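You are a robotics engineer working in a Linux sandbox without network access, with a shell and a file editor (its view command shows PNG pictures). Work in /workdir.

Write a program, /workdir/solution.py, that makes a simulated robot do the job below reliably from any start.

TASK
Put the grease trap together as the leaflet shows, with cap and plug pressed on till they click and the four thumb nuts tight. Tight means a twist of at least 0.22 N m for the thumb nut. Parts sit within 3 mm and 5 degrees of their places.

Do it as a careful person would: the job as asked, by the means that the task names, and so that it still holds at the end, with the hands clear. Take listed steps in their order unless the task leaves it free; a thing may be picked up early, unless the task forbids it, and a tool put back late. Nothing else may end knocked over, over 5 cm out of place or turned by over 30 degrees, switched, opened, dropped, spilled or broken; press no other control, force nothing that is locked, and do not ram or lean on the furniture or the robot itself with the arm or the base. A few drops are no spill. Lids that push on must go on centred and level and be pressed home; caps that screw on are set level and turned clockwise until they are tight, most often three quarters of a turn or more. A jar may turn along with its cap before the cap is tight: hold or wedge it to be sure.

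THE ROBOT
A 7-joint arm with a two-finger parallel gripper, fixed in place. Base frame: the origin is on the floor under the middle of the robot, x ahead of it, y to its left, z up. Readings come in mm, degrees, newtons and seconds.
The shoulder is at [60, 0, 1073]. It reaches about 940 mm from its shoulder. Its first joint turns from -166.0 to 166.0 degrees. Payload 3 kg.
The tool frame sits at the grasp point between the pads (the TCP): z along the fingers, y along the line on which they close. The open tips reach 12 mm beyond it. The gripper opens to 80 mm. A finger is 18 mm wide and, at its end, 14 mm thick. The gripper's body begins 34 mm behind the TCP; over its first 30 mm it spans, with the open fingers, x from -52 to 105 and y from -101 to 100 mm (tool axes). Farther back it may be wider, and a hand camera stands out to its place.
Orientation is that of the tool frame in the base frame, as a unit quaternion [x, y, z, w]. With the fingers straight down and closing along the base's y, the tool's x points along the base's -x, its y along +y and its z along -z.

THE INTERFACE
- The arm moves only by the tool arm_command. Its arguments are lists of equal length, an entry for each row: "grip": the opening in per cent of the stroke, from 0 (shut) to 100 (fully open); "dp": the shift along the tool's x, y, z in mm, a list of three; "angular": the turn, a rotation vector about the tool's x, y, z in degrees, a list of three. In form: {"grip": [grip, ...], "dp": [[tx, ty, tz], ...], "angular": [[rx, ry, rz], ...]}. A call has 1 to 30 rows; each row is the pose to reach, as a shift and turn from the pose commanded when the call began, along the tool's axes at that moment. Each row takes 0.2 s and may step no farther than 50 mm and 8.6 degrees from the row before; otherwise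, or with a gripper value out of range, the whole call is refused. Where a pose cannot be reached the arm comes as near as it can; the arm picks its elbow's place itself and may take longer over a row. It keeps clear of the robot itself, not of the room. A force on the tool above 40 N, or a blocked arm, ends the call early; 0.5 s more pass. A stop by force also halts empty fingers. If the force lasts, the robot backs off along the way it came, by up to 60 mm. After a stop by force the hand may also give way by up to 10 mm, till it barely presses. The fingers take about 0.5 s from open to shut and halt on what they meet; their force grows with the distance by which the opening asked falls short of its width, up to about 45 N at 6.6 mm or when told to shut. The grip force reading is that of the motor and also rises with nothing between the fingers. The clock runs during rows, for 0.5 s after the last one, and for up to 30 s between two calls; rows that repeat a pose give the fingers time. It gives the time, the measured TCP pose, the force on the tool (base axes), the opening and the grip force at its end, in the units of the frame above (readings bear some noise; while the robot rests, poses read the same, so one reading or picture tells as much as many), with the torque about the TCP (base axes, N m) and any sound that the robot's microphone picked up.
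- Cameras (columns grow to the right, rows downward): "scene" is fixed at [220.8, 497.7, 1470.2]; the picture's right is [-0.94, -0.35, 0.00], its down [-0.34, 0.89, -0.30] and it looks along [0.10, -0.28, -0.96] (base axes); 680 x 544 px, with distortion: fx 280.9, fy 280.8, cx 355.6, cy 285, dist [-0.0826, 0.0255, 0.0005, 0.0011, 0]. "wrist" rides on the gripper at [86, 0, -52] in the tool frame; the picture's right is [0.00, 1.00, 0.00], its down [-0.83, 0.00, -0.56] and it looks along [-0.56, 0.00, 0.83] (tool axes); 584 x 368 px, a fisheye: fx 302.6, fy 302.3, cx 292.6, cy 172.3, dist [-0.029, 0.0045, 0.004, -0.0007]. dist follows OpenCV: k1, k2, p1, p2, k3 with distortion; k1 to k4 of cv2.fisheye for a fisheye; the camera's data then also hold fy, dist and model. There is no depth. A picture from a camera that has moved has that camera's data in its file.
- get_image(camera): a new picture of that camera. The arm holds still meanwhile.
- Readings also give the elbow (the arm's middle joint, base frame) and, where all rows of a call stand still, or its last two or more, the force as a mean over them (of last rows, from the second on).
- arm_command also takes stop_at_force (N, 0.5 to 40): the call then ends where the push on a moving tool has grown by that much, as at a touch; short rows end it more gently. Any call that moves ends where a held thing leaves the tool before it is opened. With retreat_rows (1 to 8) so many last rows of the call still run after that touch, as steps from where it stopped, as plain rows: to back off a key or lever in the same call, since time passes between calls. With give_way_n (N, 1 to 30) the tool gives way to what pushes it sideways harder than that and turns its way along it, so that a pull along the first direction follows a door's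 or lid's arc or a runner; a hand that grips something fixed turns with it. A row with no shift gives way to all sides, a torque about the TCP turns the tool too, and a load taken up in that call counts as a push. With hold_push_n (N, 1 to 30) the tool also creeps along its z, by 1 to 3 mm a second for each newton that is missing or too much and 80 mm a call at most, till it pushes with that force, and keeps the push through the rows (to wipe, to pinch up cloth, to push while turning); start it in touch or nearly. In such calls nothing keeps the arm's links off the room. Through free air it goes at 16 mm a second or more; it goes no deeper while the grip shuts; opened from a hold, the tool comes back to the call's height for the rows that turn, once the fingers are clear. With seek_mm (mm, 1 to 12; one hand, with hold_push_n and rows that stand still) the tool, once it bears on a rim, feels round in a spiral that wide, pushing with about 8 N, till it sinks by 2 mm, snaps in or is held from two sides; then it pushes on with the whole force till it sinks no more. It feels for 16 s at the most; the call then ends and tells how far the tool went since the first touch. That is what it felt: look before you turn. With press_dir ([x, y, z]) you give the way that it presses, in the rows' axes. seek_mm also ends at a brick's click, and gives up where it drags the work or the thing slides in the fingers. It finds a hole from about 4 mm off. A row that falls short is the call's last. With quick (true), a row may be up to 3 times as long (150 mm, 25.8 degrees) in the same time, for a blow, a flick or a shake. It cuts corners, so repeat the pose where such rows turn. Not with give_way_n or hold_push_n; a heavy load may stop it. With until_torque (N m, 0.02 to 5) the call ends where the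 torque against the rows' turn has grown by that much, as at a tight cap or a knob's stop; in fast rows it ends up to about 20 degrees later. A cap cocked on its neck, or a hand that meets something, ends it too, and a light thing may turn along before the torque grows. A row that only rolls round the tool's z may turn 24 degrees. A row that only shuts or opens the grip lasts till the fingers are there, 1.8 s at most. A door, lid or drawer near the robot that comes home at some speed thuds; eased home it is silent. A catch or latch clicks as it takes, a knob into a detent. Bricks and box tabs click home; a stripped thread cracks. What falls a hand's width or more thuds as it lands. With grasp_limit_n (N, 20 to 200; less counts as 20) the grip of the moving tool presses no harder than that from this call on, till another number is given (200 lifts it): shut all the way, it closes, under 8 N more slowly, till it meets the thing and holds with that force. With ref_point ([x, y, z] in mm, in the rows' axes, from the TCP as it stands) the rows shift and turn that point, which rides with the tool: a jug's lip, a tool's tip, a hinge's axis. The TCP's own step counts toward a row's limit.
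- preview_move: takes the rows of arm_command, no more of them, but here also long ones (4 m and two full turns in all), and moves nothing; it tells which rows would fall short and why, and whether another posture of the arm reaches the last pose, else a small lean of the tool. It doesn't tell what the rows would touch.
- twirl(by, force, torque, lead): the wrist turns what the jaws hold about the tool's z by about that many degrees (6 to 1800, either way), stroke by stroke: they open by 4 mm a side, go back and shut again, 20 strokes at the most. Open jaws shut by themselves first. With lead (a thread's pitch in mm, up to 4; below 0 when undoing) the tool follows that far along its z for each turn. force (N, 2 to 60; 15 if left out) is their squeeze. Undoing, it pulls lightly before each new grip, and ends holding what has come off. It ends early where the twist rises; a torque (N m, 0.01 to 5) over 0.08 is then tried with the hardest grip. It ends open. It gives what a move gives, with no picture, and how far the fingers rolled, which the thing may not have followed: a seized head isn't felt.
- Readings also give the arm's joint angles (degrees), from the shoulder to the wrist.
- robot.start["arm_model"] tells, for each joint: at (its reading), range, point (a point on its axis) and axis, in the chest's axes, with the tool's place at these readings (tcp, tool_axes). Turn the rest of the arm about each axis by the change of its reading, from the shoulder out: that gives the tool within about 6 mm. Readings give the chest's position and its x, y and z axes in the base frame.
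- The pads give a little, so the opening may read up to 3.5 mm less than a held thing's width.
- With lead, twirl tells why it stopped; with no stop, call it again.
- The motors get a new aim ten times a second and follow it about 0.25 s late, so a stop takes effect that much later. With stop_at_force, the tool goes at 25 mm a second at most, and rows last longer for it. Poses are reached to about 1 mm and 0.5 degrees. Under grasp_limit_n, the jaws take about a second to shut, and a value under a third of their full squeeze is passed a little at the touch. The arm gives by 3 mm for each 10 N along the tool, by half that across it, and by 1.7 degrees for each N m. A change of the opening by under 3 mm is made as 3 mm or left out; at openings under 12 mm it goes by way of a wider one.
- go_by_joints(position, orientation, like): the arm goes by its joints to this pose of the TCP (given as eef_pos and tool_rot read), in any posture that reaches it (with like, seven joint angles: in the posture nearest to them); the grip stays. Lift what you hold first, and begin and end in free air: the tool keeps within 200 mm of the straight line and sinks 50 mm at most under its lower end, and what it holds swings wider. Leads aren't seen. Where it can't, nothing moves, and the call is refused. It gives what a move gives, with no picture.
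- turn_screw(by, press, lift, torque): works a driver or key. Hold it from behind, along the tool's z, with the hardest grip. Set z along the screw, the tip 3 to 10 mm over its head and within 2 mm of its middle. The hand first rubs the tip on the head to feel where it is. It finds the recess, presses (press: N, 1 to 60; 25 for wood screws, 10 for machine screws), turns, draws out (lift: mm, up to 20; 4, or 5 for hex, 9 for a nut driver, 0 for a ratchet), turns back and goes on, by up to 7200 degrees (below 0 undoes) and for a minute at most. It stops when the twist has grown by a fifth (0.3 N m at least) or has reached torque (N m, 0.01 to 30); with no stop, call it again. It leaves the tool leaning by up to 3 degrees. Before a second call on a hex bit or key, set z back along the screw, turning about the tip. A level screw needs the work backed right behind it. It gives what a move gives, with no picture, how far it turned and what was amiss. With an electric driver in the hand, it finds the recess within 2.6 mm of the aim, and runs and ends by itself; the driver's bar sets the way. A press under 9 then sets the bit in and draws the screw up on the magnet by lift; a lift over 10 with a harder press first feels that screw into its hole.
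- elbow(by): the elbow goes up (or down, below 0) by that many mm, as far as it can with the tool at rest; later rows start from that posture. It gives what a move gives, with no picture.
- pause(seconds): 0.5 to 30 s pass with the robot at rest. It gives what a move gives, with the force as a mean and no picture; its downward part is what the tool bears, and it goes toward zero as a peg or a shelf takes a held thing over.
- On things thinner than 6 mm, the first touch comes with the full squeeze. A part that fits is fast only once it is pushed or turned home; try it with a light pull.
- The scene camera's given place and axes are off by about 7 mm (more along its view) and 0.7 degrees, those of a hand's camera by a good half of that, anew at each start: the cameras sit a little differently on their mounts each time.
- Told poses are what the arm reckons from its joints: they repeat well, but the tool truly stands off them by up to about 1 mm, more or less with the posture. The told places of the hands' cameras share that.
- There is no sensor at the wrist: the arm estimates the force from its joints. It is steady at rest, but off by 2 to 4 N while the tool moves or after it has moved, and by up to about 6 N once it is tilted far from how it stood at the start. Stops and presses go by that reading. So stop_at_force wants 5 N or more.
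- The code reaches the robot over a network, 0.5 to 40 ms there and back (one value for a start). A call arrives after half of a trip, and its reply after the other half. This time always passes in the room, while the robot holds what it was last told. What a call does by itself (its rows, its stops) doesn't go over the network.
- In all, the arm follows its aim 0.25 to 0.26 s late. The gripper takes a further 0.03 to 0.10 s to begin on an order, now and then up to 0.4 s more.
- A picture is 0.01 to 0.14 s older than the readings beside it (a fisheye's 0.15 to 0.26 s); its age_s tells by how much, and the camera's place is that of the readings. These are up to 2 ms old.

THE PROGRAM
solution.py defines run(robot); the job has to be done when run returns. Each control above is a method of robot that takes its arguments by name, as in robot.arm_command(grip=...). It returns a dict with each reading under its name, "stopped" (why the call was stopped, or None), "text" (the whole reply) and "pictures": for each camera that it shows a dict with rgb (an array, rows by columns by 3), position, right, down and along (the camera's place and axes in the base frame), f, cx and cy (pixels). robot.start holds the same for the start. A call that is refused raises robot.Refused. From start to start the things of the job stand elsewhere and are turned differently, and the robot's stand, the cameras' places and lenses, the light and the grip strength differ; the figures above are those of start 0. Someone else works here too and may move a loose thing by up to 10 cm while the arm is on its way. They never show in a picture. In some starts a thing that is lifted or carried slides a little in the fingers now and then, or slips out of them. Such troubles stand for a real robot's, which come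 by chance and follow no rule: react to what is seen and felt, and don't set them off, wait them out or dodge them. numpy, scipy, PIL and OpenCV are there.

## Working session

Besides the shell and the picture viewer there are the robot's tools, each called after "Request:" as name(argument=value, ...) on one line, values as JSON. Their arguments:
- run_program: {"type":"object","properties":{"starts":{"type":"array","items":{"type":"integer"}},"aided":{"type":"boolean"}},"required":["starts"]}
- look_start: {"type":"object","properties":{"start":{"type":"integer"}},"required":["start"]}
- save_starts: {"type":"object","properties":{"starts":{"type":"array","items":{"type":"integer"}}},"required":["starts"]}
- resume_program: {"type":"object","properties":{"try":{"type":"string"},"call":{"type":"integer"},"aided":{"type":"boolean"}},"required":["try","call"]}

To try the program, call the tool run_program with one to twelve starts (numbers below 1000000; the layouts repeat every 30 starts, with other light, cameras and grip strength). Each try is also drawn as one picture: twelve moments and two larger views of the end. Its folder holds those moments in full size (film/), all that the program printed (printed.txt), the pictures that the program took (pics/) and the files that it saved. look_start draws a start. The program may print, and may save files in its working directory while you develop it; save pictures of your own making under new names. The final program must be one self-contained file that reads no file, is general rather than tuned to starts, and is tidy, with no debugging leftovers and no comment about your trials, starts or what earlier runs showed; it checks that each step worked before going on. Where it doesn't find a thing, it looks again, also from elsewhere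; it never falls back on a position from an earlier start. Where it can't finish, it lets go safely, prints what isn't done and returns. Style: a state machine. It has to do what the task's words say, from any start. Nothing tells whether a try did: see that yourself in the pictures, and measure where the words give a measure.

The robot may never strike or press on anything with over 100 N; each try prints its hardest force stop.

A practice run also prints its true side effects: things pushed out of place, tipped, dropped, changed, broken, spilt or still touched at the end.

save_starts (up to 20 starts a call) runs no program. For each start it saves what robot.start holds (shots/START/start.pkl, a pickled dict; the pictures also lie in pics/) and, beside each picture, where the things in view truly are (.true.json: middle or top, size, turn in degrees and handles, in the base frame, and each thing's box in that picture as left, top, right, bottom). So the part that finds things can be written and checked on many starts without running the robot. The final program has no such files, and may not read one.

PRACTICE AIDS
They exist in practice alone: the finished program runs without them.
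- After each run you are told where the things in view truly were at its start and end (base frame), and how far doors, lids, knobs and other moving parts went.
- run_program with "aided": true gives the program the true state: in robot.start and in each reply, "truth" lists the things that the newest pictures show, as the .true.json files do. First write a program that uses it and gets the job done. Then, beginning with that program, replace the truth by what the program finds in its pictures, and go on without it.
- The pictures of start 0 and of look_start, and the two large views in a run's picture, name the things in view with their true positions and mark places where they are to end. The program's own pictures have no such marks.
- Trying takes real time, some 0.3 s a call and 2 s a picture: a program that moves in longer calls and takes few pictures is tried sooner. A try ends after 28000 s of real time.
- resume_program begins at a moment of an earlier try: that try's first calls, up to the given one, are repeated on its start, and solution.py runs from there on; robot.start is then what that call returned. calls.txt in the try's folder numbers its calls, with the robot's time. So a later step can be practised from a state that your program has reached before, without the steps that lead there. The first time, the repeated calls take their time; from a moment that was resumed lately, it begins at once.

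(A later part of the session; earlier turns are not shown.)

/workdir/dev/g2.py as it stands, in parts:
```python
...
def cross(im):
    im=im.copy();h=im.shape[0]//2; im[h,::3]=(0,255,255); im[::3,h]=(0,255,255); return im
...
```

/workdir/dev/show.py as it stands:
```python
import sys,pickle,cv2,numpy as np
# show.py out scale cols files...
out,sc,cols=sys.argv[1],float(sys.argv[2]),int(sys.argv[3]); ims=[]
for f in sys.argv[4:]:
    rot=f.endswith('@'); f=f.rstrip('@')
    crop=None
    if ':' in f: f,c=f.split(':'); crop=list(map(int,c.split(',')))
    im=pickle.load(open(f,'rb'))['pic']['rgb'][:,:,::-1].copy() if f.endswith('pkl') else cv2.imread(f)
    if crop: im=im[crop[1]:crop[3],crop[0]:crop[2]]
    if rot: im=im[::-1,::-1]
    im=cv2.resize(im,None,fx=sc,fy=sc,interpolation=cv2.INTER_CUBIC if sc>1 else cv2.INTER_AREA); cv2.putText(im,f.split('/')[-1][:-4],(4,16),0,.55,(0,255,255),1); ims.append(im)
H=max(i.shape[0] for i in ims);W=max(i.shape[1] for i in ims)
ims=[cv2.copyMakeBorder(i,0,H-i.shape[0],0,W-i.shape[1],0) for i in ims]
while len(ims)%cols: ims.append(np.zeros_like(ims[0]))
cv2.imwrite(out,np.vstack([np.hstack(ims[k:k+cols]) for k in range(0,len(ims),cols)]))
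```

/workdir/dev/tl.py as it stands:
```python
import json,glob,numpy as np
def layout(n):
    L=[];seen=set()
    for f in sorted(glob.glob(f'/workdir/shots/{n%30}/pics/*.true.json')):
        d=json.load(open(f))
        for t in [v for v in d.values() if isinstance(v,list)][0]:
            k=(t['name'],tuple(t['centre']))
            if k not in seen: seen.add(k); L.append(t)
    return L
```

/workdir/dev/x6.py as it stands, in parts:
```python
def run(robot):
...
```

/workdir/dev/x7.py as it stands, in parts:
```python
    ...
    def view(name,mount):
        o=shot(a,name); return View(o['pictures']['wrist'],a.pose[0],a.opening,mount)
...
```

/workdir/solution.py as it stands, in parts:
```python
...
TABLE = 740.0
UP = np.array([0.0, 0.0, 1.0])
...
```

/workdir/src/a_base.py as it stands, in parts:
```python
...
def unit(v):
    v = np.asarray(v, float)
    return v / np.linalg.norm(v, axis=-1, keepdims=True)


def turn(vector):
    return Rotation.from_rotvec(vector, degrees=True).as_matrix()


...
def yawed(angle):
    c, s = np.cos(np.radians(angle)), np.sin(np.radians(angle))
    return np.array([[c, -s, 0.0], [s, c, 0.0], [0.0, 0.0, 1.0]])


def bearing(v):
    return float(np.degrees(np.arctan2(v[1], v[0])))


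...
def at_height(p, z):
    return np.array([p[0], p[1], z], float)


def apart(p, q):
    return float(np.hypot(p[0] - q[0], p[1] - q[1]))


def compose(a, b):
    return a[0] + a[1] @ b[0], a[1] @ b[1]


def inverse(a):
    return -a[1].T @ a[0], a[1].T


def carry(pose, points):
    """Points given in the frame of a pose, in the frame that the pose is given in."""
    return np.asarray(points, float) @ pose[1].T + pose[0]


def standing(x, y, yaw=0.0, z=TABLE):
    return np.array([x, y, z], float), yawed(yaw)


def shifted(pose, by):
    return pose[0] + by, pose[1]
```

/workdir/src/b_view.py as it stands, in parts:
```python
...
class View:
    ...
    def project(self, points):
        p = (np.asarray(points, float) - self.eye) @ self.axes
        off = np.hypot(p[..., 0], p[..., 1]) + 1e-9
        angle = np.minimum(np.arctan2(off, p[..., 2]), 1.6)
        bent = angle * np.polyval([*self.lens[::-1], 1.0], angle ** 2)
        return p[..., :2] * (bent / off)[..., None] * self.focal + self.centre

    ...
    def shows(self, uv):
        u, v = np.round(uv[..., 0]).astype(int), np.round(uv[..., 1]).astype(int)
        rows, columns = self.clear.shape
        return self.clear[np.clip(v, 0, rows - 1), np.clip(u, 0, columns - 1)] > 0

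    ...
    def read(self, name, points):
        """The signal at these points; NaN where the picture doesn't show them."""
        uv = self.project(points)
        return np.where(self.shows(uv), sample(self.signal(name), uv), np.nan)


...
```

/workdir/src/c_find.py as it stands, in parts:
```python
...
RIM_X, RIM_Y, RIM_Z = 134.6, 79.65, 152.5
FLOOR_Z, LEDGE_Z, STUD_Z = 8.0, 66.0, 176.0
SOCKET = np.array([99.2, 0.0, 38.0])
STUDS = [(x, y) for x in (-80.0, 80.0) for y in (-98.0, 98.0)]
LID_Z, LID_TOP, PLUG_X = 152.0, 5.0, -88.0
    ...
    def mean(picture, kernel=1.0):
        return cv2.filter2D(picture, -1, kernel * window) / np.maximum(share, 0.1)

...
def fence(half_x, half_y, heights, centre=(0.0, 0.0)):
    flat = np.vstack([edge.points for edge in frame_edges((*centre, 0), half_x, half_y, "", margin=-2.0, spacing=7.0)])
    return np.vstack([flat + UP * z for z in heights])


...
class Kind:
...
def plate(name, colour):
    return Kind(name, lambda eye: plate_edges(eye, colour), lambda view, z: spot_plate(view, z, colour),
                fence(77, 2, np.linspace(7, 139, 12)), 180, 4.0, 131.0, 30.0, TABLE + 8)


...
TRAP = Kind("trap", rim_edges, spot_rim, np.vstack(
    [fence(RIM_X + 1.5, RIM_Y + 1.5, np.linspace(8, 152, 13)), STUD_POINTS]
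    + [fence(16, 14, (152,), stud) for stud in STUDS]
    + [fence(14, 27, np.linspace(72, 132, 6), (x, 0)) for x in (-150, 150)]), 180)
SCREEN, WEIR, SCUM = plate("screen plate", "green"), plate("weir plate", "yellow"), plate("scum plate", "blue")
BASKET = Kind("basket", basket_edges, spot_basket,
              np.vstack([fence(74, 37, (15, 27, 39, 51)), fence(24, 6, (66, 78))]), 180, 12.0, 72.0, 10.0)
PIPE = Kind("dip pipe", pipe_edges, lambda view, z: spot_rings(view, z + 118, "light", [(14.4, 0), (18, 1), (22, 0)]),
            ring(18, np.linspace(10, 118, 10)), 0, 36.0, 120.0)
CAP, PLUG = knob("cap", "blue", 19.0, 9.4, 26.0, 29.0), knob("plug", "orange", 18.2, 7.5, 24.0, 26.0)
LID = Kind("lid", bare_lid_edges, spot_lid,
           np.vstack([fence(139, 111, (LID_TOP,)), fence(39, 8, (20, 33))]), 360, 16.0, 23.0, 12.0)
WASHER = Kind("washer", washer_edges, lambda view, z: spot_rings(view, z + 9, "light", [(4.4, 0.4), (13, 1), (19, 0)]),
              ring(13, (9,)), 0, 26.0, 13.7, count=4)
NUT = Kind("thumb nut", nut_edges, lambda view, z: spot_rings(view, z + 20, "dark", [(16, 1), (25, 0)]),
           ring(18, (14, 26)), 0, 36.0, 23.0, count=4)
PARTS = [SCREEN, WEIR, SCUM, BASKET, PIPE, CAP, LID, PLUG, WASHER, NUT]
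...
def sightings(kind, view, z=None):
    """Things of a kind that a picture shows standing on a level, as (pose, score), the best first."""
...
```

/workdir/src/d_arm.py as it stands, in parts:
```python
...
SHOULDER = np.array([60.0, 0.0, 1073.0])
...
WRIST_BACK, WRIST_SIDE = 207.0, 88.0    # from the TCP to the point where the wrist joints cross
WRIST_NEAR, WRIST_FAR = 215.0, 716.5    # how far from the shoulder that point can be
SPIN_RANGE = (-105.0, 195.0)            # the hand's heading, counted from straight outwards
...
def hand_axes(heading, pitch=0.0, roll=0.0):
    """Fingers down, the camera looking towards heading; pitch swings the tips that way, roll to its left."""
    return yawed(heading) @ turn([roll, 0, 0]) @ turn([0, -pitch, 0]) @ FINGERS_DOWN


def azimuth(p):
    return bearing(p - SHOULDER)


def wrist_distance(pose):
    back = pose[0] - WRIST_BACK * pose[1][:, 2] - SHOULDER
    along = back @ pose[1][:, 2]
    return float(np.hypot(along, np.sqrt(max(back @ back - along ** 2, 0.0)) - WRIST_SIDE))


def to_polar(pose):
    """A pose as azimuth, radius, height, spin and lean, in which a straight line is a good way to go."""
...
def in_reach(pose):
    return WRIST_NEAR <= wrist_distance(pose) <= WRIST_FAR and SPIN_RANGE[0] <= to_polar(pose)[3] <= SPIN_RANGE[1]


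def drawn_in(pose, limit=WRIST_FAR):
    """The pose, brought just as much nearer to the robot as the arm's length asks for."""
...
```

View /workdir/tmp/a.png

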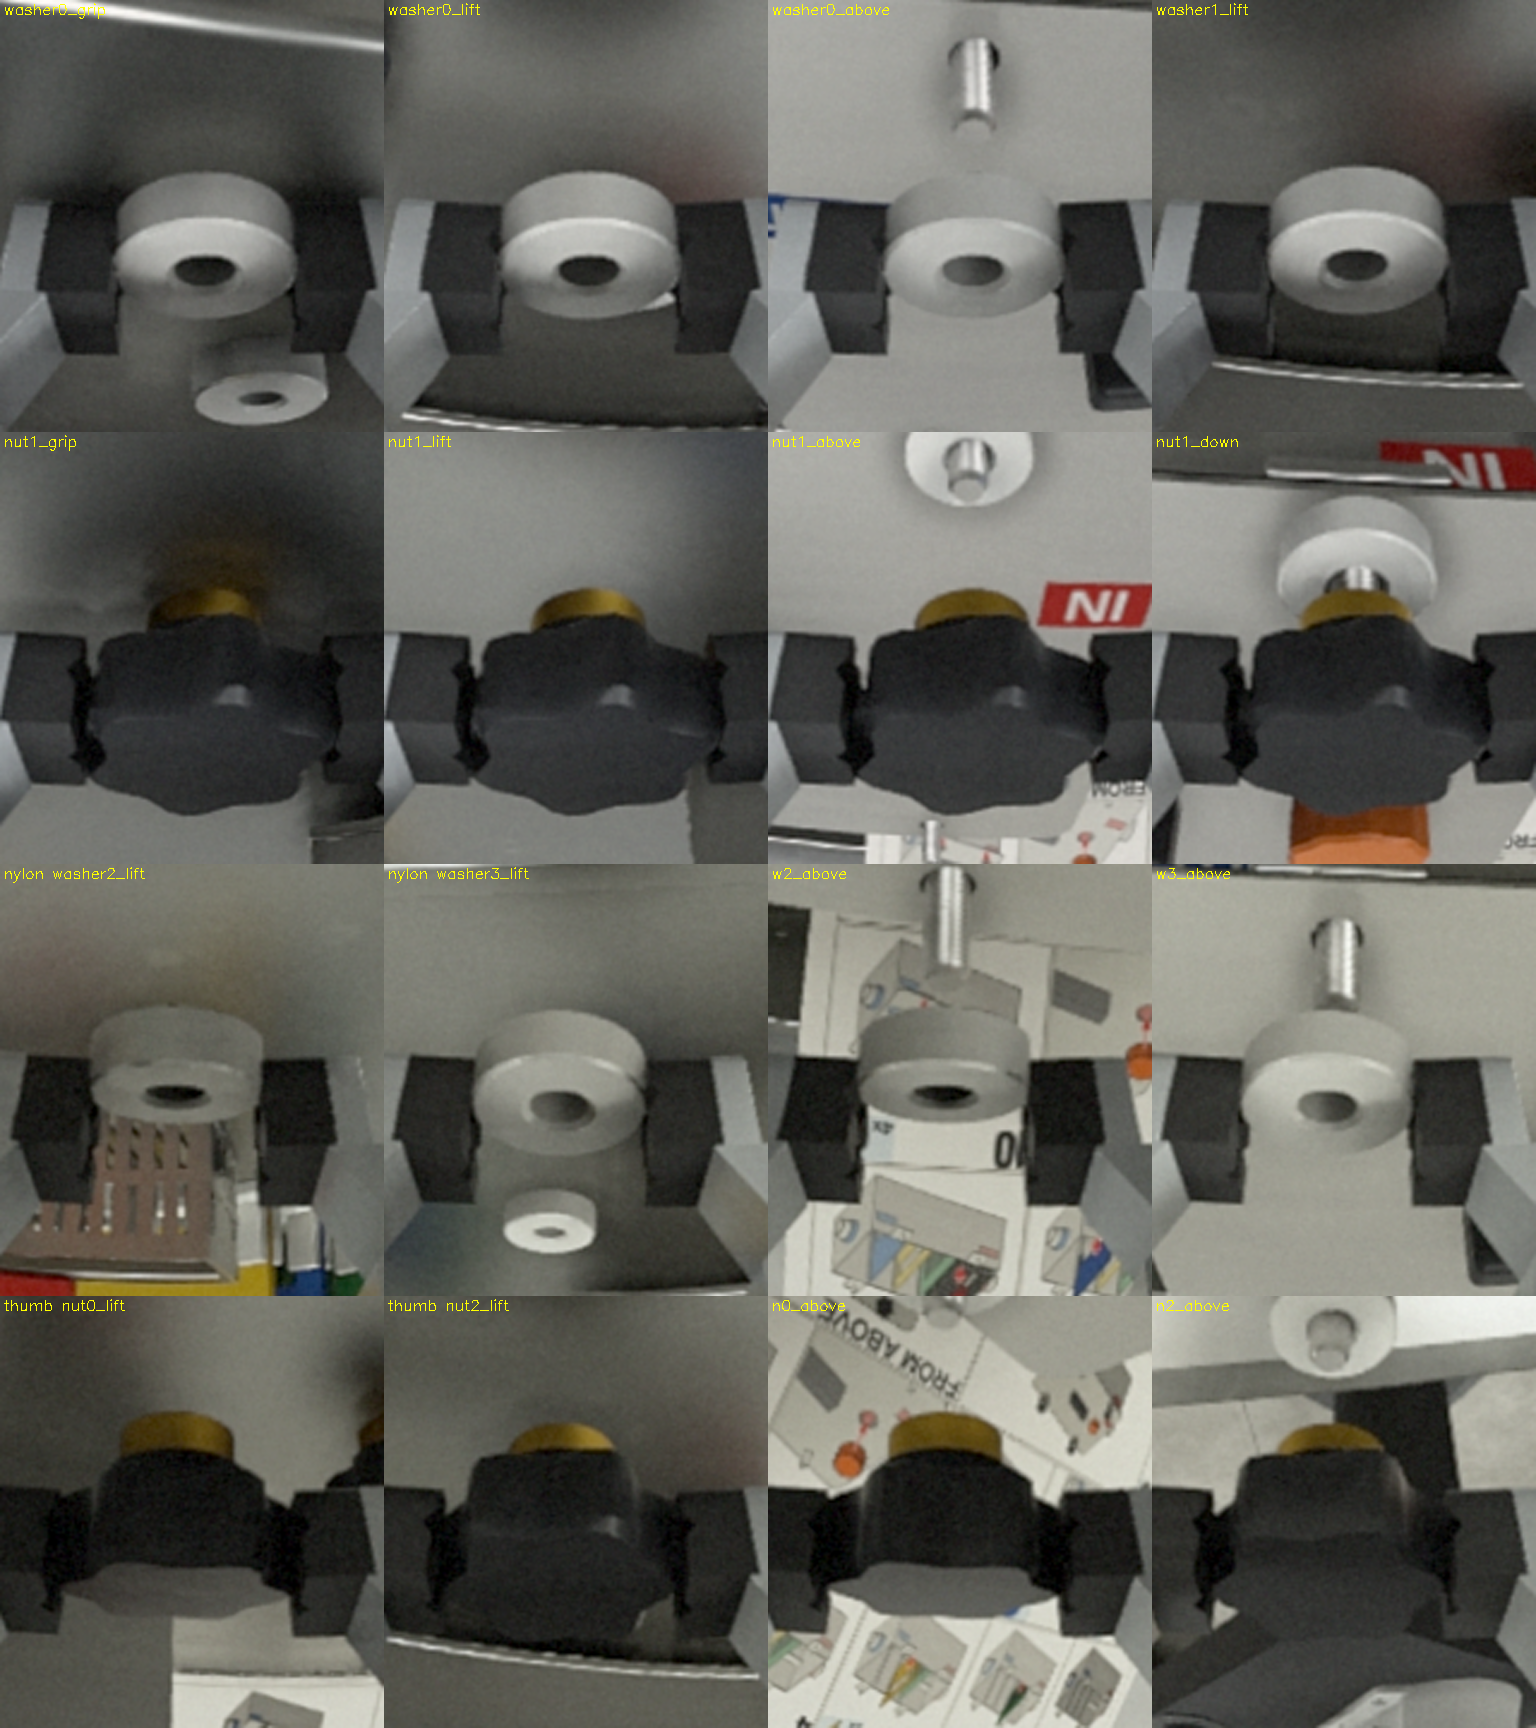

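```bash
cd /workdir; cat > src/e_plan.py <<'EOF'

# ---------------------------------------------------------------- the leaflet


@dataclass(eq=False)
class Step:
    kind: Kind
    seat: tuple              # where the part's foot belongs, in the trap's frame
    yaw: float = 0.0
    early: float = 0.0       # how far over its seat the part may stand before it is pressed or screwed home

    def target(self, trap, yaw=0.0):
        return compose(trap, (np.array(self.seat, float), yawed(self.yaw + yaw)))


def leaflet(trap):
    """The steps in their order; of the studs, the farthest comes first, while there is most choice of parts."""
    studs = sorted(STUDS, key=lambda stud: -apart(carry(trap, (*stud, 0)), SHOULDER))
    return [Step(SCREEN, (-46.3, 0, FLOOR_Z), 90), Step(WEIR, (6.2, 0, FLOOR_Z), 90), Step(SCUM, (57.8, 0, FLOOR_Z), 90),
            Step(BASKET, (-93.0, 0, LEDGE_Z), 90), Step(PIPE, (SOCKET[0], 0, FLOOR_Z), early=20.0),
            Step(CAP, (SOCKET[0], 0, 117.0), early=4.0), Step(LID, (0, 0, LID_Z)), Step(PLUG, (PLUG_X, 0, 149.5), early=2.0),
            *[Step(WASHER, (*stud, 157.0)) for stud in studs], *[Step(NUT, (*stud, 166.0), early=7.3) for stud in studs]]


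# ---------------------------------------------------------------- where the loose things are


@dataclass(eq=False)
class Thing:
    kind: Kind
    pose: tuple
    belief: float = 0.0      # grows with each sighting, fades when it should have been seen
    distance: float = 1e4    # from the camera when its pose was measured
    visits: int = 0

    def covers(self, point):
        local = carry(inverse(self.pose), point)
        return bool(np.all(np.abs(local[:2]) < self.kind.body[:, :2].max(0)))


class Bench:
    def __init__(self):
        self.things = []
        self.wanted = {kind: kind.count for kind in PARTS}
        self.trap = None
        self.assembly = TRAP.body
        self.rack = np.zeros((0, 3))

    def likely(self, kind, spare=0):
        ranked = sorted((t for t in self.things if t.kind is kind), key=lambda t: -t.belief)
        return ranked[:self.wanted[kind] + spare] if self.wanted[kind] else []

    def obstacles(self, but=None):
        things = [t for kind in PARTS for t in self.likely(kind, 1) if t is not but and t.belief > 0.2]
        rack = [] if but and but.kind in PLATES else [self.rack]
        return np.vstack([carry(self.trap, self.assembly), *rack, *(carry(t.pose, t.kind.body) for t in things)])

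    def in_sight(self, view, thing):
        top = thing.pose[0] + UP * thing.kind.height
        way, length = unit(top - view.eye), np.linalg.norm(top - view.eye)
        if way[2] > -0.6 or not view.shows(view.project(carry(thing.pose, thing.kind.body))).all():
            return False
        offset = self.obstacles(thing) - view.eye
        return not np.any((offset @ way < length) & (np.linalg.norm(np.cross(offset, way), axis=1) < 20))

    def note(self, view, kinds=None):
        """Takes in what a picture shows of the parts that are still wanted; returns the things seen."""
        seen = []
        for kind in kinds or [kind for kind in PARTS if self.wanted[kind]]:
            for pose, score in sightings(kind, view):
                same = [t for t in self.things if t.kind is kind and apart(t.pose[0], pose[0]) < 14]
                thing = same[0] if same else Thing(kind, pose)
                self.things += [] if same else [thing]
                thing.belief = min(thing.belief + score - 0.25, 1.5)
                distance = np.linalg.norm(pose[0] - view.eye) / score
                if distance < 1.3 * thing.distance:
                    thing.pose, thing.distance = pose, distance
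                seen.append(thing)
            for thing in self.things:
                if thing.kind is kind and thing not in seen and self.in_sight(view, thing):
                    thing.belief = 0.5 * thing.belief - 0.05
        hosts = [t for kind in (LID, BASKET) for t in self.likely(kind) if t.belief > 0.5]
        self.things = [t for t in self.things if t.belief > 0 and not any(h is not t and h.covers(t.pose[0]) for h in hosts)
                       and np.any(np.abs(carry(inverse(self.trap), t.pose[0])[:2]) > (RIM_X, RIM_Y))]
        return [t for t in seen if t in self.things]

    def taken(self, thing):
        self.things = [t for t in self.things if t is not thing and apart(t.pose[0], thing.pose[0]) > 20]
        if thing.kind in PLATES:
            self.rack = np.vstack([self.rack, carry(thing.pose, fence(86, 22, (0, 20)))])

    def fitted(self, step):
        self.wanted[step.kind] -= 1
        self.assembly = np.vstack([self.assembly, carry(step.target(standing(0, 0, z=0)), step.kind.body)])


# ---------------------------------------------------------------- planning grasps

ROOMY = 12.0                 # clearance beyond which more is no better
OVER_ALL = TABLE + 205.0     # nothing of the job reaches this high
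HOPELESS = 300.0
SPINS = np.arange(SPIN_RANGE[0] + 10, SPIN_RANGE[1] - 9, 5.0)


def hand_boxes(gap):
    """The gripper and its camera as boxes (low corner, high corner) in the tool's frame."""
    boxes = [((-52, -103, -126), (32, 103, -34)), ((32, -19, -85), (105, 19, -39)), ((-50, -92, -200), (50, 92, -100))]
    for thick, back, front in ((15, -4, 12), (21, -20, -4), (27, -34, -20)):
        boxes += [((-10, gap / 2, back), (10, gap / 2 + thick, front)), ((-10, -gap / 2 - thick, back), (10, -gap / 2, front))]
    return np.array(boxes, float)


def box_distance(boxes, pose, points):
    beyond = np.abs(carry(inverse(pose), points)[:, None] - boxes.mean(1)) - (boxes[:, 1] - boxes[:, 0]) / 2
    return (np.linalg.norm(np.maximum(beyond, 0), axis=2) + np.minimum(beyond.max(2), 0)).min(initial=ROOMY)


def clearance(poses, gap, points, kind=None, held=None):
    """The least distance between the points and the hand, the wrist and what is held, over these poses."""
    least, boxes = ROOMY, hand_boxes(gap)
    for pose in poses:
        near = points[np.linalg.norm(points - pose[0], axis=1) < 330]
        if held:
            extent = np.array([[at_height(kind.body.min(0), 0.0), kind.body.max(0)]])
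            least = min(least, box_distance(extent, compose(pose, held), near))
        near = near[near[:, 2] > pose[0][2] - 35]
        back = pose[0] - WRIST_BACK * pose[1][:, 2]
        arm = back + unit(SHOULDER - back) * np.array([[0.0], [45.0], [90.0], [140.0], [190.0]])
        least = min(least, box_distance(boxes, pose, near),
                    np.linalg.norm(near[:, None] - arm, axis=2).min(initial=1e3) - 60)
    return least


def crowding(room):
    return (ROOMY - room) ** 2 / 8 + (60.0 if room < 1.5 else 0.0)


def strain(pose):
    """A cost for standing at the end of the arm's reach or of the wrist's turn."""
    if not in_reach(pose):
        return HOPELESS
    return 0.3 * max(wrist_distance(pose) - 700, 0.0) + 0.01 * abs(to_polar(pose)[3] - 10)


@dataclass
class Grasp:
    thing: Thing
    turn: float              # the hand's heading, counted from the thing's x if it has one
    pitch: float = 0.0
    roll: float = 0.0
    offset: float = 0.0
    slant: float = 0.0       # 0 if the way in and out is upright, 1 if it runs along the fingers

    def frame(self):
        """The thing's pose; a round one is counted as turned like the hand."""
        return self.thing.pose if self.thing.kind.period else (self.thing.pose[0], yawed(self.turn))

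    def pose(self, aligned=False):
        """The hand's pose; aligned leaves out the roll, which the thing follows once it is gripped."""
        kind = self.thing.kind
        heading = self.turn + (bearing(self.thing.pose[1][:, 0]) if kind.period else 0.0)
        axes = hand_axes(heading, self.pitch, 0.0 if aligned else self.roll)
        dip = np.abs(np.sin(np.radians([self.pitch, self.roll]))) @ [9.0, kind.width / 2 + 20]
        return self.thing.pose[0] + yawed(heading) @ [self.offset, 0, kind.hold - 8 + dip] - 8 * axes[:, 2], axes

    def held(self):
        return compose(inverse(self.pose(aligned=True)), self.frame())

    def risen(self, rise):
        pose = self.pose()
        return drawn_in(shifted(pose, rise * (UP + self.slant * (pose[1][:, 2] / pose[1][2, 2] - UP))))

    def way_out(self, step=20.0, start=0.0):
        top = OVER_ALL - self.thing.pose[0][2]
        return [self.risen(rise) for rise in np.linspace(start, top, int((top - start) / step) + 2)]


def hand_at(step, trap, held, yaw, over=0.0):
    """The hand's pose when the part is so far over its seat."""
    return shifted(compose(step.target(trap, yaw), inverse(held)), UP * over)


def longest_run(flags):
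    best, first = (0, 0), 0
    for k, flag in enumerate(flags):
        first = first if flag else k + 1
        best = max(best, (first, k + 1), key=lambda run: run[1] - run[0])
    return best


def plan_placing(step, bench, held):
    """The cost of setting a part that is held like this, and the turns about its seat to use, the first one first."""
    kind, points = step.kind, carry(bench.trap, bench.assembly)
    seat = step.target(bench.trap)
    yaws = np.arange(0, 360, kind.period) if kind.period else azimuth(seat[0]) + SPINS[::-1] - bearing(seat[1][:, 0])
    costs = []
    for yaw in yaws:
        way = [hand_at(step, bench.trap, held, yaw, step.early + over) for over in (0, 15, 30)]
        cost = max(strain(way[0]), strain(hand_at(step, bench.trap, held, yaw, STUD_Z + 10 - step.seat[2])))
        costs.append(cost + crowding(clearance(way, kind.width + 8, points)) if cost < HOPELESS else cost)
    if kind is not NUT:
        return min(costs), yaws[[np.argmin(costs)]]
    first, last = longest_run(np.array(costs) < 40)
    return (np.mean(costs[first:last]) + 300 / (last - first), yaws[first:last]) if last - first > 10 else (HOPELESS, yaws)


def plan_grasp(step, bench, things):
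    """The best way to take one of these things so that it can be set in its place: (cost, grasp)."""
    kind, best = step.kind, (HOPELESS, None)
    offsets = np.linspace(-kind.leeway, kind.leeway, 7) if kind.leeway else [0.0]
    rolls = np.arange(-18, 19, 3) if kind.period else [0.0]
    leans = sorted((0.5 * abs(p) + 1.5 * abs(r) + 6 * abs(o) / max(kind.leeway, 1), p, r, o)
                   for p in np.arange(-24, 25, 4) for r in rolls for o in offsets)
    obstacles, placings = {thing: bench.obstacles(thing) for thing in things}, {}
    for lean_cost, *lean in leans:
        if lean_cost >= best[0]:
            break
        for thing in things:
            turns = (0.0, 180.0) if kind.period else azimuth(thing.pose[0]) + SPINS[::2]
            grasps = [Grasp(thing, t, *lean, slant) for t in turns for slant in ((0, 1) if any(lean[:2]) else (0,))]
            for cost, grasp in sorted(((lean_cost + strain(g.pose()), g) for g in grasps), key=lambda c: c[0]):
                key = (*lean, grasp.turn if kind.period else 0)
                if cost < best[0] and key not in placings:
                    placings[key] = plan_placing(step, bench, grasp.held())[0]
                cost += placings.get(key, 0.0) + max(1.0 - thing.belief, 0.0) * 10
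                way = grasp.way_out() if cost < best[0] else []
                if way and all(wrist_distance(pose) >= WRIST_NEAR for pose in way):
                    cost += crowding(clearance(way, kind.width + 16, obstacles[thing], kind, grasp.held()))
                    best = min(best, (cost, grasp), key=lambda c: c[0])
    return best
EOF
python3 - <<'EOF'
s=open('/workdir/src/c_find.py').read()
s=s.replace('''BASKET = Kind("basket"''','''PLATES = SCREEN, WEIR, SCUM
BASKET = Kind("basket"''').replace("180, 12.0, 72.0, 10.0)","180, 12.0, 77.0, 10.0)").replace("180, 4.0, 131.0, 30.0,","180, 4.0, 131.0, 45.0,")
open('/workdir/src/c_find.py','w').write(s)
EOF
cat > dev/p1.py <<'EOF'
exec(open('dev/vlib.py').read()); exec(open('dev/tl.py').read())
NAME={TRAP:'grease trap',SCREEN:'screen plate',WEIR:'weir plate',SCUM:'scum plate',BASKET:'strainer basket',PIPE:'dip pipe',CAP:'pipe cap',PLUG:'sampling plug',LID:'trap lid',WASHER:'nylon washer',NUT:'thumb nut'}
KIND={v:k for k,v in NAME.items()}
for n in (map(int,sys.argv[1:]) if sys.argv[1:] else range(30)):
    b=Bench(); out=[]; tt=0
    for t in layout(n):
        k=KIND[t['name']]; p=standing(*t['centre'][:2],t['yaw']+(90 if k is BASKET else 0),k.foot)
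        if k is TRAP: b.trap=p
        else: b.things.append(Thing(k,p,1.5))
    for st in leaflet(b.trap):
        L=b.likely(st.kind)
        if not L: continue
        t0=time.time(); c,g=plan_grasp(st,b,L); dt=time.time()-t0; tt=max(tt,dt)
        if g is None: out.append(f'{st.kind.name[:5]} NONE'); b.fitted(st); b.taken(L[0]); continue
        pc,yaws=plan_placing(st,b,g.held())
        room=clearance(g.way_out(),st.kind.width+16,b.obstacles(g.thing),st.kind,g.held())
        room2=clearance([hand_at(st,b.trap,g.held(),yaws[0],st.early+o) for o in (0,15,30)],st.kind.width+8,carry(b.trap,b.assembly))
        if g.pitch or g.roll or g.offset or min(room,room2)<4:
            out.append(f'{st.kind.name[:5]}[{c:.0f}'+(f' p{g.pitch}' if g.pitch else '')+(f' r{g.roll}' if g.roll else '')+(f' o{g.offset:.0f}' if g.offset else '')+(' s' if g.slant else '')+(f' c{room:.0f}' if room<8 else '')+(f' C{room2:.0f}' if room2<8 else '')+(f' run{yaws[0]-yaws[-1]:.0f}' if st.kind is NUT else '')+']')
        b.taken(g.thing); b.fitted(st)
    print(n,f'{tt:.0f}s',*out,flush=True)
EOF
python3 dev/p1.py
```

```text
0 18s scum [4 p-4] baske NONE dip p[4 p-4] plug[4 p4] washe[11 p8 C5] washe[9 p4 C5] thumb[16 p8 run140] thumb[15 p16 run280]
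1 19s scree[21 p12 o-30 c6] scum [6 p-4] baske[3 p-4] dip p[5 p4] lid[9 p12] washe[11 p12 C6] washe[11 p8 s C5] thumb[20 p12 run120] thumb[12 p8 s run280] thumb[12 p12 s run280]
2 18s scree[20 r-3 o-15 c4] scum [4 p-4] baske[4 p-4] dip p[4 p4] lid[22 p24 o-8] washe[14 p16 s C7] washe[11 p12 s C6] washe[13 p16 s C7] thumb[27 p20 run90] thumb[18 p12 run140]
3 20s scum [4 p-4] baske NONE plug[2 p4] washe[9 p4 C4] washe[14 p20 s C8]
4 31s scree[10 o-15 c6] scum [4 p-4] baske[2 p-4] dip p[4 p4] lid[5 p8] washe[11 p16 C7] washe[10 p4 s C4] washe[28 p20 s c2 C7] thumb[21 p16 s run120] thumb[262 p24 c-26 run280]
5 8s scree[28 p8 r3 o-45 c4] weir [9 p4 c5] scum [10 p-12 o15] baske[2 p-4] dip p[5 p4] thumb[8 p4 s run280] thumb[10 p8 s run280]
6 30s scum [4 p-4] baske[3 p-4] dip p[4 p4] washe[10 p4 s C5] washe[12 p8 s C5] washe[21 p12 s c4 C6] thumb[10 p8 s run280] thumb[10 p8 s run280]
7 17s scree[19 r3 c4] scum [4 p-4] baske[3 p-4] dip p[4 p4] plug[7 p12 s] washe[13 p16 s C7] thumb[8 p4 s run280]
8 14s scum [4 p-4] baske[3 p-4] dip p[4 p4] washe[12 p8 s C5]
9 35s scum [4 p-4] baske[2 p-4] dip p[4 p4] thumb[8 p4 s run280] thumb[18 p4 s c3 run280] thumb[8 p4 s run280]
Still running in the background as job /tmp/bash_jobs.1000/6761c4d1bcf5 (pid 3189).
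```

```bash
cd /workdir; kill -- -$(cat /tmp/bash_jobs.1000/6761c4d1bcf5/pid); cat > dev/p2.py <<'EOF'
exec(open('dev/p1.py').read().split('for n in')[0])
for n in (0,3):
    b=Bench()
    for t in layout(n):
        k=KIND[t['name']]; p=standing(*t['centre'][:2],t['yaw']+(90 if k is BASKET else 0),k.foot)
        if k is TRAP: b.trap=p
        else: b.things.append(Thing(k,p,1.5))
        if k in (BASKET,TRAP): print(t)
    st=leaflet(b.trap)[3]; th=b.likely(BASKET)[0]
    for tn in (0,180):
        g=Grasp(th,tn); print(strain(g.pose()),plan_placing(st,b,g.held()),clearance(g.way_out(),28,b.obstacles(th),BASKET,g.held()),clearance(g.way_out(),28,b.obstacles(th)))
import cProfile
cProfile.run('plan_grasp(leaflet(b.trap)[8],b,b.likely(WASHER))','/tmp/prof')
import pstats; pstats.Stats('/tmp/prof').sort_stats('cumtime').print_stats(14)
EOF
python3 dev/p2.py 2>&1 | cut -c1-170; top -bn1 | head -12
```

```text
{'name': 'grease trap', 'centre': [511.0, 556.0, 828.0], 'size': [328.0, 222.0, 176.0], 'yaw': -133.0, 'tilt': 0, 'foot_top_z': [740.0, 916.0], 'box': [144, 281, 304, 424
{'name': 'strainer basket', 'centre': [568.0, 256.0, 779.0], 'size': [73.0, 148.0, 78.0], 'yaw': -161.0, 'tilt': 0, 'foot_top_z': [740.0, 818.0], 'box': [251, 213, 289, 2
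1.077452259904462 (300.0, array([0])) 12.0 12.0
0.7225477400955379 (300.0, array([0])) 12.0 12.0
{'name': 'grease trap', 'centre': [546.0, 510.0, 828.0], 'size': [328.0, 222.0, 176.0], 'yaw': -136.0, 'tilt': 0, 'foot_top_z': [740.0, 916.0], 'box': [156, 322, 300, 511
{'name': 'strainer basket', 'centre': [594.0, 249.0, 779.0], 'size': [73.0, 148.0, 78.0], 'yaw': 48.0, 'tilt': 0, 'foot_top_z': [740.0, 818.0], 'box': [121, 306, 201, 346
1.0300073056917958 (300.0, array([0])) -15.508957064544916 -15.508957064544916
0.769992694308204 (300.0, array([0])) -17.010365900571173 -17.010365900571173
Fri Jan  1 06:25:45 2027    /tmp/prof

         824671 function calls (818407 primitive calls) in 8.157 seconds

   Ordered by: cumulative time
   List reduced from 111 to 14 due to restriction <14>

   ncalls  tottime  percall  cumtime  percall filename:lineno(function)
        1    0.000    0.000    8.157    8.157 {built-in method builtins.exec}
        1    0.000    0.000    8.157    8.157 <string>:1(<module>)
        1    0.015    0.015    8.157    8.157 /workdir/src/e_plan.py:207(plan_grasp)
      525    0.847    0.002    7.505    0.014 /workdir/src/e_plan.py:118(clearance)
     8505    1.222    0.000    5.544    0.001 /workdir/src/e_plan.py:113(box_distance)
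    60120    4.382    0.000    4.382    0.000 {method 'reduce' of 'numpy.ufunc' objects}
    12465    0.007    0.000    2.488    0.000 {method 'max' of 'numpy.ndarray' objects}
        5    0.002    0.000    0.324    0.065 /workdir/src/e_plan.py:191(plan_placing)
     1614    0.003    0.000    0.266    0.000 /workdir/src/e_plan.py:138(strain)
      330    0.012    0.000    0.254    0.001 /workdir/src/e_plan.py:173(way_out)
     2886    0.039    0.000    0.237    0.000 /workdir/src/d_arm.py:27(to_polar)
8721/2457    0.005    0.000    0.228    0.000 {built-in method builtins.sorted}


top - 06:25:45 up  3:24,  0 users,  load average: 1.18, 0.96, 0.57
Tasks: 81 total, 1 running, 79 sleep, 0 d-sleep, 0 stopped, 1 zombie
%Cpu(s):  0.0 us,  0.0 sy,  0.0 ni,100.0 id,  0.0 wa,  0.0 hi,  0.0 si,  0.0 st 
MiB Mem :   3984.7 total,   3676.3 free,    321.0 used,    206.1 buff/cache     
MiB Swap:      0.0 total,      0.0 free,      0.0 used.   3663.8 avail Mem 

  PID USER      PR  NI    VIRT    RES    SHR S  %CPU  %MEM     TIME+ COMMAND
    1 root      10 -10   64944  13088  10052 S   0.0   0.3   0:32.18 process_a+
    2 root      20   0       0      0      0 S   0.0   0.0   0:00.00 kthreadd
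    3 root      20   0       0      0      0 S   0.0   0.0   0:00.00 pool_work+
    4 root       0 -20       0      0      0 I   0.0   0.0   0:00.00 kworker/R+
    5 root       0 -20       0      0      0 I   0.0   0.0   0:00.00 kworker/R+
```

```bash
cd /workdir; python3 dev/show.py tmp/a.png 1.6 2 runs/010_start36/t3.pkl runs/014_start45/t3.pkl runs/010_start36/bask_after.pkl runs/010_start36/scum_after.pkl; grep -v ">>" runs/010_start36/printed.txt | cut -c1-150 | head -70
```

```text
[459.09 459.77 740.  ] -44.92663887190342 [-0.93 -0.42 -1.54 -0.02 -0.07  0.02]
scre grip: t=29.3 p=[775.8 273.  879.8] d=[-0.2  0.  -0.2] dr=[-0.05 -0.1   0.07] F=[-1.   1.3  2.2] M=[-0.18, 0.08, 0.19] open=4.0 gf=35.8 q3=-19.3 m
scre above: t=37.6 p=[ 426.   492.9 1039.8] d=[-0.17  0.29 -0.2 ] dr=[ 0.11  0.04 -0.3 ] F=[-0.7  0.3 -0.5] M=[0.13, -0.1, 0.26] open=4.0 gf=36.1 q3=-
scre stop: t=46.5 p=[427.  493.  879.7] d=[0. 0. 0.] dr=[0. 0. 0.] F=[-2.2 -0.2  2.5] M=[-0.04, -0.21, 0.04] open=4.0 gf=35.4 q3=-2.6 stopped in row 1
scre down: t=47.7 p=[426.3 492.8 879.8] d=[-0.7 -0.2  0.1] dr=[-0.   -0.    0.26] F=[-1.2  0.1  1.9] M=[-0.13, -0.2, 0.07] open=4.0 gf=35.7 q3=-2.6 me
    screen plate [-46.19  -0.55  78.  ] [748.0, 887.0] 45.0 0
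weir grip: t=60.5 p=[718.  223.8 880. ] d=[0.  0.8 0. ] dr=[-0.1   0.05  0.33] F=[-1.2  1.3  1.1] M=[-0.14, -0.12, 0.13] open=4.0 gf=36.7 q3=-20.8 mea
weir above: t=68.7 p=[ 463.2  455.7 1040.2] d=[-0.14  0.17  0.2 ] dr=[-0.06 -0.15  0.47] F=[-0.9  1.7  0.6] M=[-0.34, -0.15, 0.02] open=4.0 gf=35.6 q3
weir stop: t=77.7 p=[463.2 455.  879.9] d=[0. 0. 0.] dr=[0. 0. 0.] F=[-0.3  0.9  2.5] M=[-0.08, -0.06, 0.22] open=4.0 gf=35.7 q3=-3.4 stopped in row 1
weir down: t=78.8 p=[463.2 455.1 879.9] d=[0.  0.1 0. ] dr=[0. 0. 0.] F=[-0.4  1.   1.9] M=[-0.09, -0.07, 0.22] open=4.0 gf=36.4 q3=-3.4 mean force: [
    weir plate [ 6.84  0.09 78.  ] [748.0, 887.0] 45.0 0
scum grip: t=91.4 p=[745.5 248.  879.3] d=[-1.5  0.  -0.7] dr=[ 0.41  0.07 -0.13] F=[-0.6 -0.2  0.6] M=[0.08, -0.1, 0.15] open=3.7 gf=36.4 q3=-18.7 me
scum above: t=99.6 p=[ 499.2  419.2 1039.7] d=[-0.95  0.39 -0.3 ] dr=[ 0.02  0.26 -0.15] F=[-0.3  1.1  1.1] M=[-0.17, -0.06, 0.17] open=4.0 gf=35.7 q3
scum stop: t=108.6 p=[500.3 419.3 879.3] d=[0. 0. 0.] dr=[0. 0. 0.] F=[-2.7  0.3  1.3] M=[-0.17, -0.2, 0.31] open=4.0 gf=35.2 q3=-4.9 stopped in row 1
scum down: t=109.8 p=[499.3 418.8 879.3] d=[-1.  -0.5  0. ] dr=[-0.04  0.11  0.11] F=[-1.1 -0.1 -0.2] M=[-0.02, -0.21, 0.29] open=4.0 gf=36.2 q3=-4.8 
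    scum plate [57.76  0.03 78.  ] [748.0, 887.0] 45.0 0
bask grip: t=123.3 p=[592.3 203.4 811.3] d=[-0.7  0.4 -0.7] dr=[ 0.15  0.06 -0.13] F=[-0.5  0.5  1.2] M=[0.02, -0.17, 0.15] open=12.0 gf=35.8 q3=-15.0
bask above: t=132.1 p=[393.  524.7 985.4] d=[-0.53 -0.46  0.4 ] dr=[-0.04  0.11 -0.15] F=[-1.1  1.1 -0.7] M=[-0.19, -0.18, 0.08] open=12.0 gf=36.5 q3=
bask stop: t=138.5 p=[392.7 525.6 877.4] d=[0. 0. 0.] dr=[0. 0. 0.] F=[-2.8  0.1  4.9] M=[-0.4, -0.19, 0.06] open=12.0 gf=35.6 q3=1.4 stopped in row 4
bask down: t=139.6 p=[392.6 525.5 877.4] d=[-0.1 -0.1  0. ] dr=[0. 0. 0.] F=[-1.9 -0.2  1.9] M=[0.03, -0.16, 0.2] open=12.0 gf=36.1 q3=1.4 mean force:
    strainer basket [-93.57   0.22 105.  ] [806.0, 884.0] 135.0 0
pipe grip: t=152.9 p=[561.5  98.2 860. ] d=[1.5 0.2 0. ] dr=[-0.09 -0.24  0.05] F=[-0.9  1.3  0.9] M=[-0.13, -0.08, 0.18] open=34.6 gf=35.5 q3=-18.0 m
pipe above: t=162.2 p=[ 530.1  390.1 1042. ] d=[0.92 0.25 0.  ] dr=[0.15 0.06 0.11] F=[ 0.8  0.5 -0.6] M=[-0.22, 0.13, 0.1] open=34.6 gf=35.6 q3=-5.0 
pipe stop: t=170.7 p=[529.9 390.5 887.1] d=[0.72 0.65 1.1 ] dr=[0.19 0.17 0.11] F=[-0.5  1.4  4.3] M=[-0.09, 0.08, 0.15] open=34.6 gf=35.7 q3=-2.9
pipe down: t=171.8 p=[529.9 390.4 887. ] d=[0.72 0.55 1.  ] dr=[0.19 0.17 0.11] F=[-0.5  1.4  4.3] M=[-0.12, 0.05, 0.15] open=34.6 gf=36.0 q3=-2.9 mea
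    dip pipe [100.18  -0.03  86.  ] [767.0, 885.0] 56.0 1
cap grip: t=186.9 p=[652.3  60.4 769.7] d=[ 2.3  0.4 -0.3] dr=[0.11 0.12 0.38] F=[-0.4 -0.2  2.2] M=[0.09, 0.03, 0.17] open=38.1 gf=36.1 q3=-17.6 mean
cap above: t=197.5 p=[529.9 389.6 951.7] d=[ 0.72 -0.25 -0.3 ] dr=[-0.19 -0.17  0.26] F=[-1.1  0.6  0. ] M=[-0.18, -0.11, 0.11] open=38.1 gf=35.7 q3=-
cap stop: t=201.5 p=[529.7 390.3 888.4] d=[0. 0. 0.] dr=[0. 0. 0.] F=[-1.8  2.2  1.5] M=[-0.28, -0.33, 0.09] open=38.1 gf=36.3 q3=-3.9 stopped in row 
cap down: t=202.6 p=[529.9 390.2 888.5] d=[ 0.2 -0.1  0.1] dr=[ 0.   -0.   -0.11] F=[-1.8  2.3  1.3] M=[-0.29, -0.34, 0.1] open=38.1 gf=36.2 q3=-3.9 m
    pipe cap [102.3    0.68 132.  ] [858.0, 885.0] 87.0 1
cap press: t=212.3 p=[530.1 391.6 896.6] d=[0.92 1.75 8.6 ] dr=[ 0.64 -0.26 -0.1 ] F=[-3.2  0.2 17.3] M=[-0.04, -0.13, 0.09] open=0.0 gf=26.3 q3=-2.4
    pipe cap [101.6    1.39 132.  ] [858.0, 885.0] 87.0 1
lid grip: t=226.2 p=[150.2 704.  763.7] d=[0.2 1.  1.7] dr=[ 0.32 -0.07  0.01] F=[-3.2  3.1  1.1] M=[-0.59, -0.25, 0.2] open=16.0 gf=35.9 q3=17.0 mean
lid fit [ 0.15  0.57  0.17 -0.29 -0.05 -0.27] 0.9743589743589743 0.35454545454545455
lid above: t=242.2 p=[458.7 460.2 954.1] d=[ 0.72 -0.09 -0.13] dr=[0.33 0.13 0.23] F=[-1.3  1.5 -4.6] M=[-0.21, -0.02, 0.3] open=16.0 gf=36.9 q3=-26.1
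lid fit [-0.02  0.06  0.01 -0.09 -0.11 -0.08] 0.9411862568977551 0.35454545454545455
lid stop: t=246.0 p=[459.  460.  915.9] d=[0. 0. 0.] dr=[0. 0. 0.] F=[ 0.5  1.3 -4.8] M=[-0.13, 0.05, 0.26] open=16.0 gf=35.9 q3=-24.6 stopped in row 
[457.98 460.29 914.23]
    trap lid [  1.19   0.1  169.  ] [892.0, 925.0] -45.0 0
plug grip: t=258.4 p=[398.9 170.5 756.3] d=[-0.1  0.5 -0.7] dr=[ 0.14 -0.09  0.19] F=[-0.6  1.2  2.6] M=[-0.1, -0.11, 0.21] open=36.8 gf=36.2 q3=-14.8
plug above: t=266.2 p=[396. 522. 950.] d=[-0.78  0.09  0.  ] dr=[ 0.04 -0.11  0.06] F=[-0.9  1.8  0.4] M=[-0.14, -0.08, 0.32] open=36.8 gf=36.0 q3=-30
plug stop: t=269.0 p=[396.5 521.4 909.3] d=[0. 0. 0.] dr=[0. 0. 0.] F=[-2.2  0.9  1.3] M=[-0.21, -0.23, 0.13] open=36.8 gf=35.7 q3=-29.6 stopped in ro
plug down: t=270.1 p=[396.3 522.4 909.5] d=[-0.2  1.   0.2] dr=[0. 0. 0.] F=[-1.3  0.6 -0.7] M=[-0.05, -0.25, 0.2] open=36.8 gf=35.3 q3=-29.5 mean for
plug press: t=273.0 p=[396.2 522.3 909.4] d=[0. 0. 0.] dr=[0. 0. 0.] F=[-2.1 -0.5  3.1] M=[-0.14, -0.19, 0.17] open=36.8 gf=36.2 q3=-29.1 stopped in r
    sampling plug [-87.91   0.21 164.  ] [892.0, 916.0] -31.0 0
washer0 grip: t=284.5 p=[279.7 320.1 752.3] d=[-0.3  0.1 -0.7] dr=[ 0.21 -0.15 -0.05] F=[0.5 1.4 4.6] M=[-0.14, 0.14, 0.4] open=24.5 gf=35.9 q3=-10.9 
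washer0 above: t=290.6 p=[446.7 333.5 949.1] d=[ 0.18 -0.39 -0.9 ] dr=[-0.05  0.1   0.19] F=[-1.2  1.3  0.6] M=[-0.19, -0.13, 0.27] open=24.5 gf=36.2 
washer0 stop: t=293.3 p=[446.7 333.4 909.3] d=[0. 0. 0.] dr=[0. 0. 0.] F=[-0.3  0.4  0.7] M=[0.08, -0.13, 0.29] open=24.5 gf=35.9 q3=-47.5 stops so fa
washer0 down: t=294.4 p=[446.8 333.4 909.4] d=[0.1 0.  0.1] dr=[0. 0. 0.] F=[-0.2  1.   0.6] M=[0.01, -0.09, 0.29] open=24.5 gf=35.7 q3=-47.5 mean for
    nylon washer [ 80.96 -98.29 162.  ] [897.0, 906.0] 127.0 0
washer1 grip: t=305.6 p=[297.8 365.1 753.5] d=[-0.2  0.1  0.5] dr=[-0.11  0.2  -0.18] F=[-0.6  1.5  2.6] M=[-0.26, -0.08, 0.25] open=24.6 gf=35.7 q3=-
washer1 above: t=311.1 p=[333.7 447.  950.5] d=[0.46 0.12 0.5 ] dr=[-0.05  0.1   0.04] F=[-1.4  1.2  0.3] M=[-0.17, -0.07, 0.08] open=24.6 gf=36.1 q3=
washer1 stop: t=313.8 p=[333.4 447.1 910.2] d=[0. 0. 0.] dr=[0. 0. 0.] F=[-1.1  1.   2.7] M=[-0.18, -0.06, 0.27] open=24.5 gf=36.4 q3=-41.7 stops so f
washer1 down: t=315.0 p=[333.5 447.2 910.3] d=[0.1 0.1 0.1] dr=[0. 0. 0.] F=[-0.9  2.1  1. ] M=[-0.19, -0.05, 0.27] open=24.5 gf=36.0 q3=-41.7 mean fo
    nylon washer [ 80.96 -98.29 162.  ] [897.0, 906.0] 127.0 0
    nylon washer [-80.26 -98.08 162.  ] [897.0, 906.0] 20.0 0
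MOVED thumb nut [-4. -3.  0.]
nut0 grip: t=326.9 p=[312.8 277.3 759.5] d=[-0.2  0.3 -0.5] dr=[-0.05  0.1   0.05] F=[-1.2  0.7  2.1] M=[0.07, 0.08, 0.15] open=33.9 gf=35.6 q3=-21.6 
nut0 above: t=333.0 p=[447.2 333.  970.1] d=[ 0.68 -0.89  0.1 ] dr=[ 0.    0.   -0.07] F=[-1.7  0.8  1.9] M=[-0.03, -0.18, 0.18] open=26.1 gf=35.7 q3=
nut0 stop: t=335.4 p=[444.7 334.8 940.5] d=[0. 0. 0.] dr=[0. 0. 0.] F=[-3.7  4.   1. ] M=[-0.05, -0.06, 0.28] open=25.9 gf=34.6 q3=-59.6 stops so far:
nut0 down: t=336.5 p=[444.7 334.8 940.5] d=[0. 0. 0.] dr=[0. 0. 0.] F=[-3.8  3.7  0.7] M=[-0.05, -0.06, 0.28] open=25.9 gf=35.2 q3=-59.6 mean force: [
twirl0: t=358.7 p=[445.2 332.7 938.6] d=[0. 0. 0.] dr=[0. 0. 0.] F=[-1.4  0.3  1.9] M=[-0.11, -0.03, 0.22] open=0.0 gf=0.0 q3=-46.2 mean force: [-1.42
[([472.0, 363.0, 910.0], [897.0, 923.0], -58.0, 180)]
twirl1: t=360.8 p=[445.2 332.7 938.6] d=[0. 0. 0.] dr=[0. 0. 0.] F=[-1.4  0.3  1.8] M=[-0.1, -0.03, 0.22] open=0.0 gf=0.0 q3=-46.2 mean force: [-1.4, 
[([472.0, 363.0, 910.0], [897.0, 923.0], -58.0, 180)]
twirl2: t=362.9 p=[445.2 332.7 938.6] d=[0. 0. 0.] dr=[0. 0. 0.] F=[-1.5  0.2  1.9] M=[-0.09, -0.05, 0.22] open=0.0 gf=0.1 q3=-46.2 mean force: [-1.41
[([472.0, 363.0, 910.0], [897.0, 923.0], -58.0, 180)]
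    thumb nut [ 77.48 -59.39 170.  ] [897.0, 923.0] -58.0 180
nut1 grip: t=374.5 p=[450.5 247.2 759.9] d=[-0.5 -0.8 -0.1] dr=[0.   0.   0.02] F=[-0.4  1.4  1.6] M=[-0.14, -0.06, 0.26] open=34.2 gf=36.3 q3=-23.5 m
```

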